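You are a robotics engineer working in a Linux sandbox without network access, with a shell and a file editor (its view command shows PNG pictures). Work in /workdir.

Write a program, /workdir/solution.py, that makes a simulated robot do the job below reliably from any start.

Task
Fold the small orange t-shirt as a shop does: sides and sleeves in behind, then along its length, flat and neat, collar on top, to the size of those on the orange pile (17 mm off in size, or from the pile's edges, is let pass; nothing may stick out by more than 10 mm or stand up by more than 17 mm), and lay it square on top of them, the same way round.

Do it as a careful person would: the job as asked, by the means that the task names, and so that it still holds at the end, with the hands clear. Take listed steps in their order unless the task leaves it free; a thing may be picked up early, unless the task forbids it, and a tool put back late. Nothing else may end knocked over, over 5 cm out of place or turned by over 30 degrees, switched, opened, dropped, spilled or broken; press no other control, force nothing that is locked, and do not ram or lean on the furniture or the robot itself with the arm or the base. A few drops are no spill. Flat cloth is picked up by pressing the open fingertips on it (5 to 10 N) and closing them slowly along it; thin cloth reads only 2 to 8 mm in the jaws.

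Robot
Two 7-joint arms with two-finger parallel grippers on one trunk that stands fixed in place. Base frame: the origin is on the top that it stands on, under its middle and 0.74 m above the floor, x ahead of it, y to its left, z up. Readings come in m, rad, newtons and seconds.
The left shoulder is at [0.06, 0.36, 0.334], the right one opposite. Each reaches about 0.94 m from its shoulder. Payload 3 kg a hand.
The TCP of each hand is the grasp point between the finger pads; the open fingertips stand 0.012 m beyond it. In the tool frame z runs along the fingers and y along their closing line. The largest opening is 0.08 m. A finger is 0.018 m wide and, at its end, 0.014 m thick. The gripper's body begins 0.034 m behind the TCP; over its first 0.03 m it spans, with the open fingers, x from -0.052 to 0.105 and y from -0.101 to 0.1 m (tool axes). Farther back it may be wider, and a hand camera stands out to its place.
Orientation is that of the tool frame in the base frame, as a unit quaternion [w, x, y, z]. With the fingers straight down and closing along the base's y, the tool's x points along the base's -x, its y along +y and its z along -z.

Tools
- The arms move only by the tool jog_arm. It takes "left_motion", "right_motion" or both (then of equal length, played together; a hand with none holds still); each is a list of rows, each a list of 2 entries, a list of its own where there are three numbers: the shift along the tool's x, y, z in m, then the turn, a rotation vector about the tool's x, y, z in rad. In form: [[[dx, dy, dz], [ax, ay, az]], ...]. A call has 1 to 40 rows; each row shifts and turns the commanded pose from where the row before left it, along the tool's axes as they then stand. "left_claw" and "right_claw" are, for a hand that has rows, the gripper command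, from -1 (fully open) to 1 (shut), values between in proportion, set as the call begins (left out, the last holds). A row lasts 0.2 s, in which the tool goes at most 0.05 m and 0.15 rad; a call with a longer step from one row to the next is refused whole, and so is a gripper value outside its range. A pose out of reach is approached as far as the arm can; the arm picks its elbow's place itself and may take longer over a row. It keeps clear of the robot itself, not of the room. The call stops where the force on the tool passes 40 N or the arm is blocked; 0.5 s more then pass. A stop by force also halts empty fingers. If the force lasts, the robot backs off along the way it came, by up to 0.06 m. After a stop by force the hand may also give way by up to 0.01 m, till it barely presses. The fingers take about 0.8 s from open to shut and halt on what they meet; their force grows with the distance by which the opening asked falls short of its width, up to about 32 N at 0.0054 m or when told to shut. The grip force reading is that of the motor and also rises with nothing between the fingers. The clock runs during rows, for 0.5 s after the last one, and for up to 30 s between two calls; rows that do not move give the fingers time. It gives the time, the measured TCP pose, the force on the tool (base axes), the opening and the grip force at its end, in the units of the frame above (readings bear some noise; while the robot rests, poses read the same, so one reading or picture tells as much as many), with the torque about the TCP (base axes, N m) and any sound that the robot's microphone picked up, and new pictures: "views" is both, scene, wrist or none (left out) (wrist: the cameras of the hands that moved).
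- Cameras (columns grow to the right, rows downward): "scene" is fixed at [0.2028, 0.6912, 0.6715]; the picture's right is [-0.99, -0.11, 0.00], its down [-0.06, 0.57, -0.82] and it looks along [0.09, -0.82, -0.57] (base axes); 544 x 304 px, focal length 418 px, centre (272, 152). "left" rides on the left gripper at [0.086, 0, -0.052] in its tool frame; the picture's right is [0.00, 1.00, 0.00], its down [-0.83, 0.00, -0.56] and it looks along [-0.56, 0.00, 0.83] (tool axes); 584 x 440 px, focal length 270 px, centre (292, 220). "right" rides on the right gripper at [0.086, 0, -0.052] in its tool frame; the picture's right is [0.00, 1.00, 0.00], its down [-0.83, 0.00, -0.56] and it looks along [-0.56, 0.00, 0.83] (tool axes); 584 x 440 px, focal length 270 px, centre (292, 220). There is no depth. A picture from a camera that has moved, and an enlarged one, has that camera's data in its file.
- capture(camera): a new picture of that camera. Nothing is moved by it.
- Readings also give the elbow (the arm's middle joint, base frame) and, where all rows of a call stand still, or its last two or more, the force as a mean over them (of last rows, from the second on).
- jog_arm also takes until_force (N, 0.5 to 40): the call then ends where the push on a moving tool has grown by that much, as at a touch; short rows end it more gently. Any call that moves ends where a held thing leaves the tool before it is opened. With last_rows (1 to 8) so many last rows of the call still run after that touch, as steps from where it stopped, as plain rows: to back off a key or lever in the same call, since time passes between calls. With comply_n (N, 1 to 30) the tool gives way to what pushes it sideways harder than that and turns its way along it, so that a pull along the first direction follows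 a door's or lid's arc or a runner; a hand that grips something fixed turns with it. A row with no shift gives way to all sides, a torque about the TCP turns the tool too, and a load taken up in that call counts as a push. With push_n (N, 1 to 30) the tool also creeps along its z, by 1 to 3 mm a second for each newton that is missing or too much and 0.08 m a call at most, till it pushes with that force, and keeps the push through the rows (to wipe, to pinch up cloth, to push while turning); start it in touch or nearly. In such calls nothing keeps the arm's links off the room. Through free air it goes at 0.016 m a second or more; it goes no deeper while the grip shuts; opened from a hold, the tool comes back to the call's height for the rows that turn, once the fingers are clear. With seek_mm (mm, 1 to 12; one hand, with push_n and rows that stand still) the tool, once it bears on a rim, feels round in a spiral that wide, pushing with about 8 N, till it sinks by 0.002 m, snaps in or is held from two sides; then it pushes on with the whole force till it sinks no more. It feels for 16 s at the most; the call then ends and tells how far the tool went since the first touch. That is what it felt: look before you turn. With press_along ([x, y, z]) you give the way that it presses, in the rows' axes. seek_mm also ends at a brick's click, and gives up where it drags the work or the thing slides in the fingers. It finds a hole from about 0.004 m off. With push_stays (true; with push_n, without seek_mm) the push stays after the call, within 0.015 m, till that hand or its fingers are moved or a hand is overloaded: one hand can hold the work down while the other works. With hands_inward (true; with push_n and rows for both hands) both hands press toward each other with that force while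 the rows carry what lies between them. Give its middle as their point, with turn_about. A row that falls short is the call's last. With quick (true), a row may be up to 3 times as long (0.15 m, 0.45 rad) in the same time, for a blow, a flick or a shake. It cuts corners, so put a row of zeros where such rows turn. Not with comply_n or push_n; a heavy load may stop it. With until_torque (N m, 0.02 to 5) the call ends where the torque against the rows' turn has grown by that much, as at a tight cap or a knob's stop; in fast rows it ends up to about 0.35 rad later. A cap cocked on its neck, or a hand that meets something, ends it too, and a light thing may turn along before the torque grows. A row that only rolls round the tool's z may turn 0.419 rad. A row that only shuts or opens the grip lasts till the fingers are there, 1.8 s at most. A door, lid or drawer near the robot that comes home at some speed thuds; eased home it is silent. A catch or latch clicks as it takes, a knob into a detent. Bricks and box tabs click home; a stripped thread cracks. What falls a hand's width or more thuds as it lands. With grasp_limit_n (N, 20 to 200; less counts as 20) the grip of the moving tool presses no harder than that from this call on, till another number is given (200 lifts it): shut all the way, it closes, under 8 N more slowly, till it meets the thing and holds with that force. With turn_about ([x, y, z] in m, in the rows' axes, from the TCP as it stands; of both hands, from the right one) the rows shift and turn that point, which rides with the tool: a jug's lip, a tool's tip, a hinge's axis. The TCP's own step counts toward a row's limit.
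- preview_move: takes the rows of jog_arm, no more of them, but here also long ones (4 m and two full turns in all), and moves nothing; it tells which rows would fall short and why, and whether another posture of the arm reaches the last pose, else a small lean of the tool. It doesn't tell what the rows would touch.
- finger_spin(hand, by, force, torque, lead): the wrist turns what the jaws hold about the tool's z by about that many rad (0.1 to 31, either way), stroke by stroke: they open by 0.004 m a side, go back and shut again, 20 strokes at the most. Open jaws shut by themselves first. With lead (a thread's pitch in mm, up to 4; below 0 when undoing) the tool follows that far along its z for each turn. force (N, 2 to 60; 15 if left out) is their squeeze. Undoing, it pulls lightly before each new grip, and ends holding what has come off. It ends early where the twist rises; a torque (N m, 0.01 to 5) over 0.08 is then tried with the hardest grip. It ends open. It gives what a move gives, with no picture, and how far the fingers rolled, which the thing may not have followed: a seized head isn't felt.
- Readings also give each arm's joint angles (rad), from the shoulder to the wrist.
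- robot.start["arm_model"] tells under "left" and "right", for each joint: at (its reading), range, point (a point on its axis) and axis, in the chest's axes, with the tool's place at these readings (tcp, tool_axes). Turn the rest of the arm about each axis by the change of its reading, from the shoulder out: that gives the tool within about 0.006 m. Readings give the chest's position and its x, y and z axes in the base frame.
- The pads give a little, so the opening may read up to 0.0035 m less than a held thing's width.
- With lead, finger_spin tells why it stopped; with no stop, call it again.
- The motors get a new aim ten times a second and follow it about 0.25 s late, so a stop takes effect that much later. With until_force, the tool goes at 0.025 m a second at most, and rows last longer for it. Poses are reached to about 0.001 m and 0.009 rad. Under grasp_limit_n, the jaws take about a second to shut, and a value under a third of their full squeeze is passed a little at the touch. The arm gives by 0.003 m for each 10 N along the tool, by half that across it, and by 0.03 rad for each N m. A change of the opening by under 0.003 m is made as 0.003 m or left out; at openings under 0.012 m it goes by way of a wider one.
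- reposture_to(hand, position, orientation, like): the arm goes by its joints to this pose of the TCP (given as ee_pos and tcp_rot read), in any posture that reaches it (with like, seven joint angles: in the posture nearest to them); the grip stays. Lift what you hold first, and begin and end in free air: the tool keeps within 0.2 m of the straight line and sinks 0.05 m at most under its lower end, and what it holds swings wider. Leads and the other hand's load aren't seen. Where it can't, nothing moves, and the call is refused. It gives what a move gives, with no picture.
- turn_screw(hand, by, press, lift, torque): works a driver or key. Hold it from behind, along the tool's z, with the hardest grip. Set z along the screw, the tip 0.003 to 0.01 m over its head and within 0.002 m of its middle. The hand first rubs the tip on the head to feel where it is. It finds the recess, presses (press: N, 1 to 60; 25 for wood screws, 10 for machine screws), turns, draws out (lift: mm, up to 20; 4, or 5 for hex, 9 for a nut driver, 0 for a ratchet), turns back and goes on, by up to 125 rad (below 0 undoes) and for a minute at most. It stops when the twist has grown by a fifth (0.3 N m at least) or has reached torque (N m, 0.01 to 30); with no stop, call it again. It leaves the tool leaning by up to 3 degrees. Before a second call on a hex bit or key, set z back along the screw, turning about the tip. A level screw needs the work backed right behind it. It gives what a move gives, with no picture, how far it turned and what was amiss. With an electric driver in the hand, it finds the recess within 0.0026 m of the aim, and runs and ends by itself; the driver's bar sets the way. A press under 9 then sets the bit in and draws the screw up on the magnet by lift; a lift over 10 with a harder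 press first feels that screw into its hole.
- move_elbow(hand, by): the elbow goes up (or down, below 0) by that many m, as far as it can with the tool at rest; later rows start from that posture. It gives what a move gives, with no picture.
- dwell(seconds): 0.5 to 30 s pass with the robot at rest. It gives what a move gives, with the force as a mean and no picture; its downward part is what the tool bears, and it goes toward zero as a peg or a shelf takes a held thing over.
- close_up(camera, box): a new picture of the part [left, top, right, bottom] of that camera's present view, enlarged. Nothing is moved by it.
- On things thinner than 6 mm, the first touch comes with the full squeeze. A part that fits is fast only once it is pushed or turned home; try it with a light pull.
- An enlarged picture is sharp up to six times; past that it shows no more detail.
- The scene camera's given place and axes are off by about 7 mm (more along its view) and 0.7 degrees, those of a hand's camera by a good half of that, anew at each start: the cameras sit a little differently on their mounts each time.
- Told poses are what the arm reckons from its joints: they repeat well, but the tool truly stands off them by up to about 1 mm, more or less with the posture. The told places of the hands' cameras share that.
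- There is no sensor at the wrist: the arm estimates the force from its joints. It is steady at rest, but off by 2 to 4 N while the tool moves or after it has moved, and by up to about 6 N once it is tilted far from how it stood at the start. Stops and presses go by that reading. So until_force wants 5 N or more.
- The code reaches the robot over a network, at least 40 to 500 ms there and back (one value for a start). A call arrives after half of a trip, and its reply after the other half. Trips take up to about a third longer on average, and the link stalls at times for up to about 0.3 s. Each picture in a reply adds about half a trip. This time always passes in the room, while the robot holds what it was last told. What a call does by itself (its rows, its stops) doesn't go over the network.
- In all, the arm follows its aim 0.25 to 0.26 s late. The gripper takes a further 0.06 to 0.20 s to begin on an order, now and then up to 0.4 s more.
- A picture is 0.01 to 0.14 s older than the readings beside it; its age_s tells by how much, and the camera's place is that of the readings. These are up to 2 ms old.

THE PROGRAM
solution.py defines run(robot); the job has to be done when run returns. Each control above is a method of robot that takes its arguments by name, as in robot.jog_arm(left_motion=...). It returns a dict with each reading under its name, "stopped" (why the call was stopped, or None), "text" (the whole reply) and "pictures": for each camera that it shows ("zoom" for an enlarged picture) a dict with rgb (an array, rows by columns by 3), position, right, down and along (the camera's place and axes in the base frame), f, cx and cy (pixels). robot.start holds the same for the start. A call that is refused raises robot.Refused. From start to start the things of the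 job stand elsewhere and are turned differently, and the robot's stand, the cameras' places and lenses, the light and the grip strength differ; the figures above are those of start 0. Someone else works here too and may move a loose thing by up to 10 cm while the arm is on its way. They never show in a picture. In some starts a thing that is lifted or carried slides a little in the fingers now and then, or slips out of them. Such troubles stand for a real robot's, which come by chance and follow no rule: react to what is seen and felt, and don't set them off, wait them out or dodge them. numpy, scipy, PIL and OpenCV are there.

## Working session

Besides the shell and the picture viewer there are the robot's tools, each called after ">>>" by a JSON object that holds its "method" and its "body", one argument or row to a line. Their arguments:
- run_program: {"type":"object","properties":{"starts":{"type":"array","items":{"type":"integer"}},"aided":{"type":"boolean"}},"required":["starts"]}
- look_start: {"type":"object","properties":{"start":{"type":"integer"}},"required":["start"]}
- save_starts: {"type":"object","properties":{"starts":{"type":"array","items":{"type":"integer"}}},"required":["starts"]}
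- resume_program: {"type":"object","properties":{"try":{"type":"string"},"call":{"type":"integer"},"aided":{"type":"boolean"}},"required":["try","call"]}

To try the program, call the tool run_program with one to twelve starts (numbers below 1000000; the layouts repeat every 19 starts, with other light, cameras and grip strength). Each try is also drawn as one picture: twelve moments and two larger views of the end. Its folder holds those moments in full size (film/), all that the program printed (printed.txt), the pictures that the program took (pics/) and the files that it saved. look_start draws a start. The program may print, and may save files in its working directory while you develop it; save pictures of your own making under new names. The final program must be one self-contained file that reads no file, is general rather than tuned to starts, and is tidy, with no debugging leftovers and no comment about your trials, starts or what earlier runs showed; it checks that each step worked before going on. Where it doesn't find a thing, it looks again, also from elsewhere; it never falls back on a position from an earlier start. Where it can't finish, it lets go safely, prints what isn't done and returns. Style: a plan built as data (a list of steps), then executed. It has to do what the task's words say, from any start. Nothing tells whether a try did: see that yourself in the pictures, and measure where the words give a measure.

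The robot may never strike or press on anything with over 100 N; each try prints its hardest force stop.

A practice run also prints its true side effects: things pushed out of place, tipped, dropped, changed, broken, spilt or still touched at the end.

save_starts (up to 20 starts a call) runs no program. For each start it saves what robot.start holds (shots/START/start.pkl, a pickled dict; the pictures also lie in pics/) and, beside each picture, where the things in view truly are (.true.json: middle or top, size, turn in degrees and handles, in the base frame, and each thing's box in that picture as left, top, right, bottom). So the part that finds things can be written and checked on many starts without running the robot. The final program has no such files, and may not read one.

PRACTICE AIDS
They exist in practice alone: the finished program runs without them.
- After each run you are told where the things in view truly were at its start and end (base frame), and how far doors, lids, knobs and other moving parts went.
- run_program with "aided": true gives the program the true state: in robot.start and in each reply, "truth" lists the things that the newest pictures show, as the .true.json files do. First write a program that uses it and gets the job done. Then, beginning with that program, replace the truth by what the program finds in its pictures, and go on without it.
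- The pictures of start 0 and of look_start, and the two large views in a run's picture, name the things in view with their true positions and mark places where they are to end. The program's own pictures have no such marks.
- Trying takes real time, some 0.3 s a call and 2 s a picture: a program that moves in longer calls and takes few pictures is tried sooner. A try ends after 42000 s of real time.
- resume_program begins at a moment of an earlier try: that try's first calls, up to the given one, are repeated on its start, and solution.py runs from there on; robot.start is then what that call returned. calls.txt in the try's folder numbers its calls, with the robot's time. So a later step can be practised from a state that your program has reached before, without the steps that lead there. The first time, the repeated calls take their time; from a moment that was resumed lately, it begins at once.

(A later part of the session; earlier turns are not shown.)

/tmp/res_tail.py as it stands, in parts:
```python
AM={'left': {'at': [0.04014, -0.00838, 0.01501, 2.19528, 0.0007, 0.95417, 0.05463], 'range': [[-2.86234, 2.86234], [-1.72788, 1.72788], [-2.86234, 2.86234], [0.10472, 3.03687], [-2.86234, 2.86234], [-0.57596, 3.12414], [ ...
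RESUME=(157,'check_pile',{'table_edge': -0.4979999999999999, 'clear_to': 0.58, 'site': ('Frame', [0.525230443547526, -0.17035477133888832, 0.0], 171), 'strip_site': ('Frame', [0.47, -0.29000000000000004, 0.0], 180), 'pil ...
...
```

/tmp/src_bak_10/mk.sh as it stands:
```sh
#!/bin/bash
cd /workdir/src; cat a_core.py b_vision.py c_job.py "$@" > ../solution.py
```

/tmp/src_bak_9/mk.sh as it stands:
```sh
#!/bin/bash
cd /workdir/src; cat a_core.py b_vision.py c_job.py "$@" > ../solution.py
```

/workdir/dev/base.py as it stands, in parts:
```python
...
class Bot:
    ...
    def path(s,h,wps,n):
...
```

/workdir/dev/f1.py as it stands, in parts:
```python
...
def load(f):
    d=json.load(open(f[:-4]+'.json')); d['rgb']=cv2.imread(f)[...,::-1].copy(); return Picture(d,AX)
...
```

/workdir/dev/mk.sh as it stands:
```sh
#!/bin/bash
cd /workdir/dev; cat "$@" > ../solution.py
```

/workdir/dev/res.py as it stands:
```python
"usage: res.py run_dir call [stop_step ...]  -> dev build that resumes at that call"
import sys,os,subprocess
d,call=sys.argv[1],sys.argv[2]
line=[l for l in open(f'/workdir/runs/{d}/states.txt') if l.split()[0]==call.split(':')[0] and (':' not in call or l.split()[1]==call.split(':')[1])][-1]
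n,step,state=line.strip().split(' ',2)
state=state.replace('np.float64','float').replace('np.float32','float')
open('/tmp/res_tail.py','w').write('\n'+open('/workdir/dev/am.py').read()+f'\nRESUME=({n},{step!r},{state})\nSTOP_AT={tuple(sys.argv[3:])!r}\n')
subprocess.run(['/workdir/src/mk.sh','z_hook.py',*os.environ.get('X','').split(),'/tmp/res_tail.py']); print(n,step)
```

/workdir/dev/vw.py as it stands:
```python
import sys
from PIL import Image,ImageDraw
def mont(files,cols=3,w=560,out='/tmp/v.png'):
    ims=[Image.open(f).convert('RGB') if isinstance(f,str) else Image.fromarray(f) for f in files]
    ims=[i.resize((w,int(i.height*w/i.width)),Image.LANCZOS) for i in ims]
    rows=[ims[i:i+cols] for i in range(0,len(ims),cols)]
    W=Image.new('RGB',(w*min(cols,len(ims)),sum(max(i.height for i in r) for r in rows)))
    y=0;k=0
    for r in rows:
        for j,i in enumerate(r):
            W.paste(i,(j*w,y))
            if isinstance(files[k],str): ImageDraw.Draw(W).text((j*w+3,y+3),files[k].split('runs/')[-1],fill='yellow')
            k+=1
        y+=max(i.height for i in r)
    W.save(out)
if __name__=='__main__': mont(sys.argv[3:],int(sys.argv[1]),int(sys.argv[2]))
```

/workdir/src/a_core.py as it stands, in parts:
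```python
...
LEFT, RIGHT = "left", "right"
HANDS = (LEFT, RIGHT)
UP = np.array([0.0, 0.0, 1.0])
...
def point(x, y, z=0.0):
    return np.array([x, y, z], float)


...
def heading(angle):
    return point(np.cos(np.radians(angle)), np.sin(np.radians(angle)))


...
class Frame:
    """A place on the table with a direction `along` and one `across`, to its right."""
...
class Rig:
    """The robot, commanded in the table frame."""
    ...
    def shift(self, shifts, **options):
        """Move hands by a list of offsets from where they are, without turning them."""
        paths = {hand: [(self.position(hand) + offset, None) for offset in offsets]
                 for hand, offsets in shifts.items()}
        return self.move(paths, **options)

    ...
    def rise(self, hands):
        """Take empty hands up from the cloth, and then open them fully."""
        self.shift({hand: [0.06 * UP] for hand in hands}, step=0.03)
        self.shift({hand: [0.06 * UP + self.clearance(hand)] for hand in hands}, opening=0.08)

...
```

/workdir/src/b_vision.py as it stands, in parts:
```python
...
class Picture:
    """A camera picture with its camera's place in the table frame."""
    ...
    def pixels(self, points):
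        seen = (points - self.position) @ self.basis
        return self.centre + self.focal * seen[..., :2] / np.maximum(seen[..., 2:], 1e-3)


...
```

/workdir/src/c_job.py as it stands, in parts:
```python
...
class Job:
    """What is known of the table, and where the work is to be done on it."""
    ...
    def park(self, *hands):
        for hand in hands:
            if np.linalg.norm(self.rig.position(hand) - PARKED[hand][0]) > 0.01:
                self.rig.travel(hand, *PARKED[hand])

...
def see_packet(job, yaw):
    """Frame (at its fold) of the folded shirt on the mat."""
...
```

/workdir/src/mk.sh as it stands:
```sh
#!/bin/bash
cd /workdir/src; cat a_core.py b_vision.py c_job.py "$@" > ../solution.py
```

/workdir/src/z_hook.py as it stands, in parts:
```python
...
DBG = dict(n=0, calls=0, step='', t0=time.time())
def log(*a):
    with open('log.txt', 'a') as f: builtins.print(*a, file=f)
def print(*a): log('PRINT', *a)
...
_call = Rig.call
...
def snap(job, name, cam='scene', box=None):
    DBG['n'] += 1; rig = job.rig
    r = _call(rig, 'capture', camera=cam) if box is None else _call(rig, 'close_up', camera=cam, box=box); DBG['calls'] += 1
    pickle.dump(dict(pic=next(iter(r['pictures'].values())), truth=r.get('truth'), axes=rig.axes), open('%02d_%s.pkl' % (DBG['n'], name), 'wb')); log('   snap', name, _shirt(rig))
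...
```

```bash
cd /workdir; cat > src/t_c.py <<'EOF'

class J: pass
def scene(rig, name, centre, half=75):
    J.rig = rig; P = Picture(_call(rig, 'capture', camera='scene')['pictures']['scene'], rig.axes) if not hasattr(J, 'P') else J.P
    if not hasattr(J, 'P'): DBG['calls'] += 1
    J.P = P; u, v = P.pixels(centre); u = np.clip(u, 1.3 * half, 544 - 1.3 * half); v = np.clip(v, half, 304 - half)
    snap(J, name, 'scene', [int(u - 1.3 * half), int(v - half), int(u + 1.3 * half), int(v + half)])
_follow = Rig.follow
def follow(rig, stations, **o):
    if DBG['step'] != 'fold_hem_up': return _follow(rig, stations, **o)
    c = point(0.28, -0.29, 0.05)
    for part in (stations[:2], stations[2:5], stations[5:8], stations[8:]):
        _follow(rig, part, **o); scene(rig, 'arc', c); log('   w', [rig.now[h + '_grip_width'] for h in HANDS])
        for h in HANDS: snap(J, 'arc' + h[0], h, [120, 20, 464, 320])
Rig.follow = follow
_release = Rig.release
def release(rig, *a, **k):
    _release(rig, *a, **k)
    if DBG['step'] == 'fold_hem_up': scene(rig, 'released', point(0.28, -0.29, 0.05))
Rig.release = release
EOF
X="t_c.py" python3 dev/res.py 059_start119 97:fold_hem_up fetch_board
```

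```text
97 fold_hem_up
```

>>> {"method": "resume_program", "body": {
  "try": "059_start119",
  "call": 97,
  "aided": true
}}

```text
start 119: the program ran to its end; ended at 276 s after 41 calls; force stops 0; side effects: none; picture: runs/060_start119/film.png
truly, at the start (base frame, m): small orange t-shirt middle [0.418, 0.038, 0.022], its own corners (two of the hem, then the upper outer ends) [[0.462, 0.005, 0.003], [0.41, 0.039, 0.002], [0.456, 0.097, 0.001], [0.338, -0.055, 0.002]], the middle of its top edge [0.365, 0.062, 0.002], 22% lying open; folded orange t-shirt middle [0.731, 0.303, 0.037], turned 66.0 degrees; folded orange t-shirt middle [0.719, 0.302, 0.016], turned 63.0 degrees; shirt board middle [0.724, 0.301, 0.003], turned 64.0 degrees
truly, at the end (base frame, m): small orange t-shirt middle [0.348, 0.043, 0.011], its own corners (two of the hem, then the upper outer ends) [[0.435, -0.069, 0.002], [0.449, -0.016, 0.002], [0.312, -0.001, 0.016], [0.364, 0.099, 0.012]], the middle of its top edge [0.412, -0.027, 0.002], 27% lying open
```

```bash
cd /workdir; ls runs/060_start119; cat runs/060_start119/log.txt; python3 - <<'EOF'
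import sys,glob,pickle; sys.path.insert(0,'dev'); from vw import mont
fs=sorted(glob.glob('runs/060_start119/*.pkl'))
print(fs)
mont([pickle.load(open(f,'rb'))['pic']['rgb'] for f in fs[1:]],3,520)
EOF
```

```text
01_fold_hem_up.pkl
02_arc.pkl
03_arcl.pkl
04_arcr.pkl
05_arc.pkl
06_arcl.pkl
07_arcr.pkl
08_arc.pkl
09_arcl.pkl
10_arcr.pkl
11_arc.pkl
12_arcl.pkl
13_arcr.pkl
14_released.pkl
15_turn_packet.pkl
calls.txt
film
film.png
log.txt
pics
poses.txt
printed.txt
solution.py
states.txt
STEP fold_hem_up call 97 t=211 real 943
   pic 01_fold_hem_up open 0.51 top 0.032 corners [[ 0.476 -0.244  0.006] [ 0.46  -0.283  0.013] [ 0.153 -0.229  0.025] [ 0.183 -0.333  0.014] [ 0.058 -0.281  0.002]]
   strip [ 0.484 -0.272  0.   ] 180.9 [0.434 0.175]
   pinch {'l': (array([ 0.471, -0.204,  0.002]), -89, 'z0.0171'), 'r': (array([ 0.473, -0.34 ,  0.002]), 91, 'z0.0179')}
   touch 106 ('l', array([ 0.471, -0.205,  0.016]), 0.0038, [-2.2, 0.1, 6.3]) ('r', array([ 0.473, -0.339,  0.017]), 0.0032, [-0.5, 0.6, 6.7]) gap 0.134
   snap arc open 0.49 top 0.048 corners [[ 0.567 -0.229  0.039] [ 0.556 -0.281  0.033] [ 0.25  -0.22   0.025] [ 0.277 -0.325  0.014] [ 0.153 -0.27   0.002]]
   w [0.0038, 0.0032]
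   snap arcl open 0.49 top 0.048 corners [[ 0.567 -0.229  0.039] [ 0.556 -0.281  0.033] [ 0.25  -0.22   0.025] [ 0.277 -0.325  0.014] [ 0.153 -0.27   0.002]]
   snap arcr open 0.49 top 0.048 corners [[ 0.567 -0.229  0.039] [ 0.556 -0.281  0.033] [ 0.25  -0.22   0.025] [ 0.277 -0.325  0.014] [ 0.153 -0.27   0.002]]
   snap arc open 0.36 top 0.164 corners [[ 0.45  -0.235  0.157] [ 0.429 -0.29   0.143] [ 0.256 -0.221  0.025] [ 0.284 -0.326  0.014] [ 0.159 -0.271  0.002]]
   w [0.0038, 0.0032]
   snap arcl open 0.36 top 0.164 corners [[ 0.45  -0.235  0.157] [ 0.429 -0.29   0.143] [ 0.256 -0.221  0.025] [ 0.284 -0.326  0.014] [ 0.159 -0.271  0.002]]
   snap arcr open 0.36 top 0.164 corners [[ 0.45  -0.235  0.157] [ 0.429 -0.29   0.143] [ 0.256 -0.221  0.025] [ 0.284 -0.326  0.014] [ 0.159 -0.271  0.002]]
   snap arc open 0.25 top 0.143 corners [[ 0.232 -0.242  0.137] [ 0.204 -0.301  0.116] [ 0.257 -0.221  0.025] [ 0.283 -0.327  0.014] [ 0.159 -0.271  0.002]]
   w [0.0038, 0.0032]
   snap arcl open 0.25 top 0.143 corners [[ 0.232 -0.242  0.137] [ 0.204 -0.301  0.116] [ 0.257 -0.221  0.025] [ 0.283 -0.327  0.014] [ 0.159 -0.271  0.002]]
   snap arcr open 0.25 top 0.143 corners [[ 0.232 -0.242  0.138] [ 0.204 -0.301  0.116] [ 0.257 -0.221  0.025] [ 0.283 -0.327  0.014] [ 0.159 -0.271  0.002]]
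   snap arc open 0.23 top 0.063 corners [[ 0.174 -0.245  0.058] [ 0.145 -0.305  0.03 ] [ 0.248 -0.218  0.016] [ 0.281 -0.326  0.013] [ 0.158 -0.271  0.002]]
   w [0.0038, 0.0032]
   snap arcl open 0.23 top 0.063 corners [[ 0.174 -0.245  0.058] [ 0.145 -0.305  0.03 ] [ 0.248 -0.218  0.016] [ 0.281 -0.326  0.013] [ 0.158 -0.271  0.002]]
   snap arcr open 0.23 top 0.063 corners [[ 0.174 -0.245  0.058] [ 0.145 -0.305  0.03 ] [ 0.248 -0.218  0.016] [ 0.281 -0.326  0.013] [ 0.158 -0.271  0.002]]
   snap released open 0.26 top 0.041 corners [[ 0.113 -0.257  0.003] [ 0.139 -0.302  0.002] [ 0.25  -0.218  0.016] [ 0.281 -0.327  0.012] [ 0.158 -0.27   0.002]]
STEP turn_packet call 129 t=257 real 1207
   pic 15_turn_packet open 0.26 top 0.041 corners [[ 0.113 -0.257  0.003] [ 0.139 -0.302  0.002] [ 0.25  -0.218  0.016] [ 0.281 -0.327  0.012] [ 0.158 -0.27   0.002]]
   strip [ 0.346 -0.269  0.   ] 182.1 [0.229 0.173]
STEP fetch_board call 138 t=276 real 1286
STOPPED
END real 1286
['runs/060_start119/01_fold_hem_up.pkl', 'runs/060_start119/02_arc.pkl', 'runs/060_start119/03_arcl.pkl', 'runs/060_start119/04_arcr.pkl', 'runs/060_start119/05_arc.pkl', 'runs/060_start119/06_arcl.pkl', 'runs/060_start119/07_arcr.pkl', 'runs/060_start119/08_arc.pkl', 'runs/060_start119/09_arcl.pkl', 'runs/060_start119/10_arcr.pkl', 'runs/060_start119/11_arc.pkl', 'runs/060_start119/12_arcl.pkl', 'runs/060_start119/13_arcr.pkl', 'runs/060_start119/14_released.pkl', 'runs/060_start119/15_turn_packet.pkl']
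```

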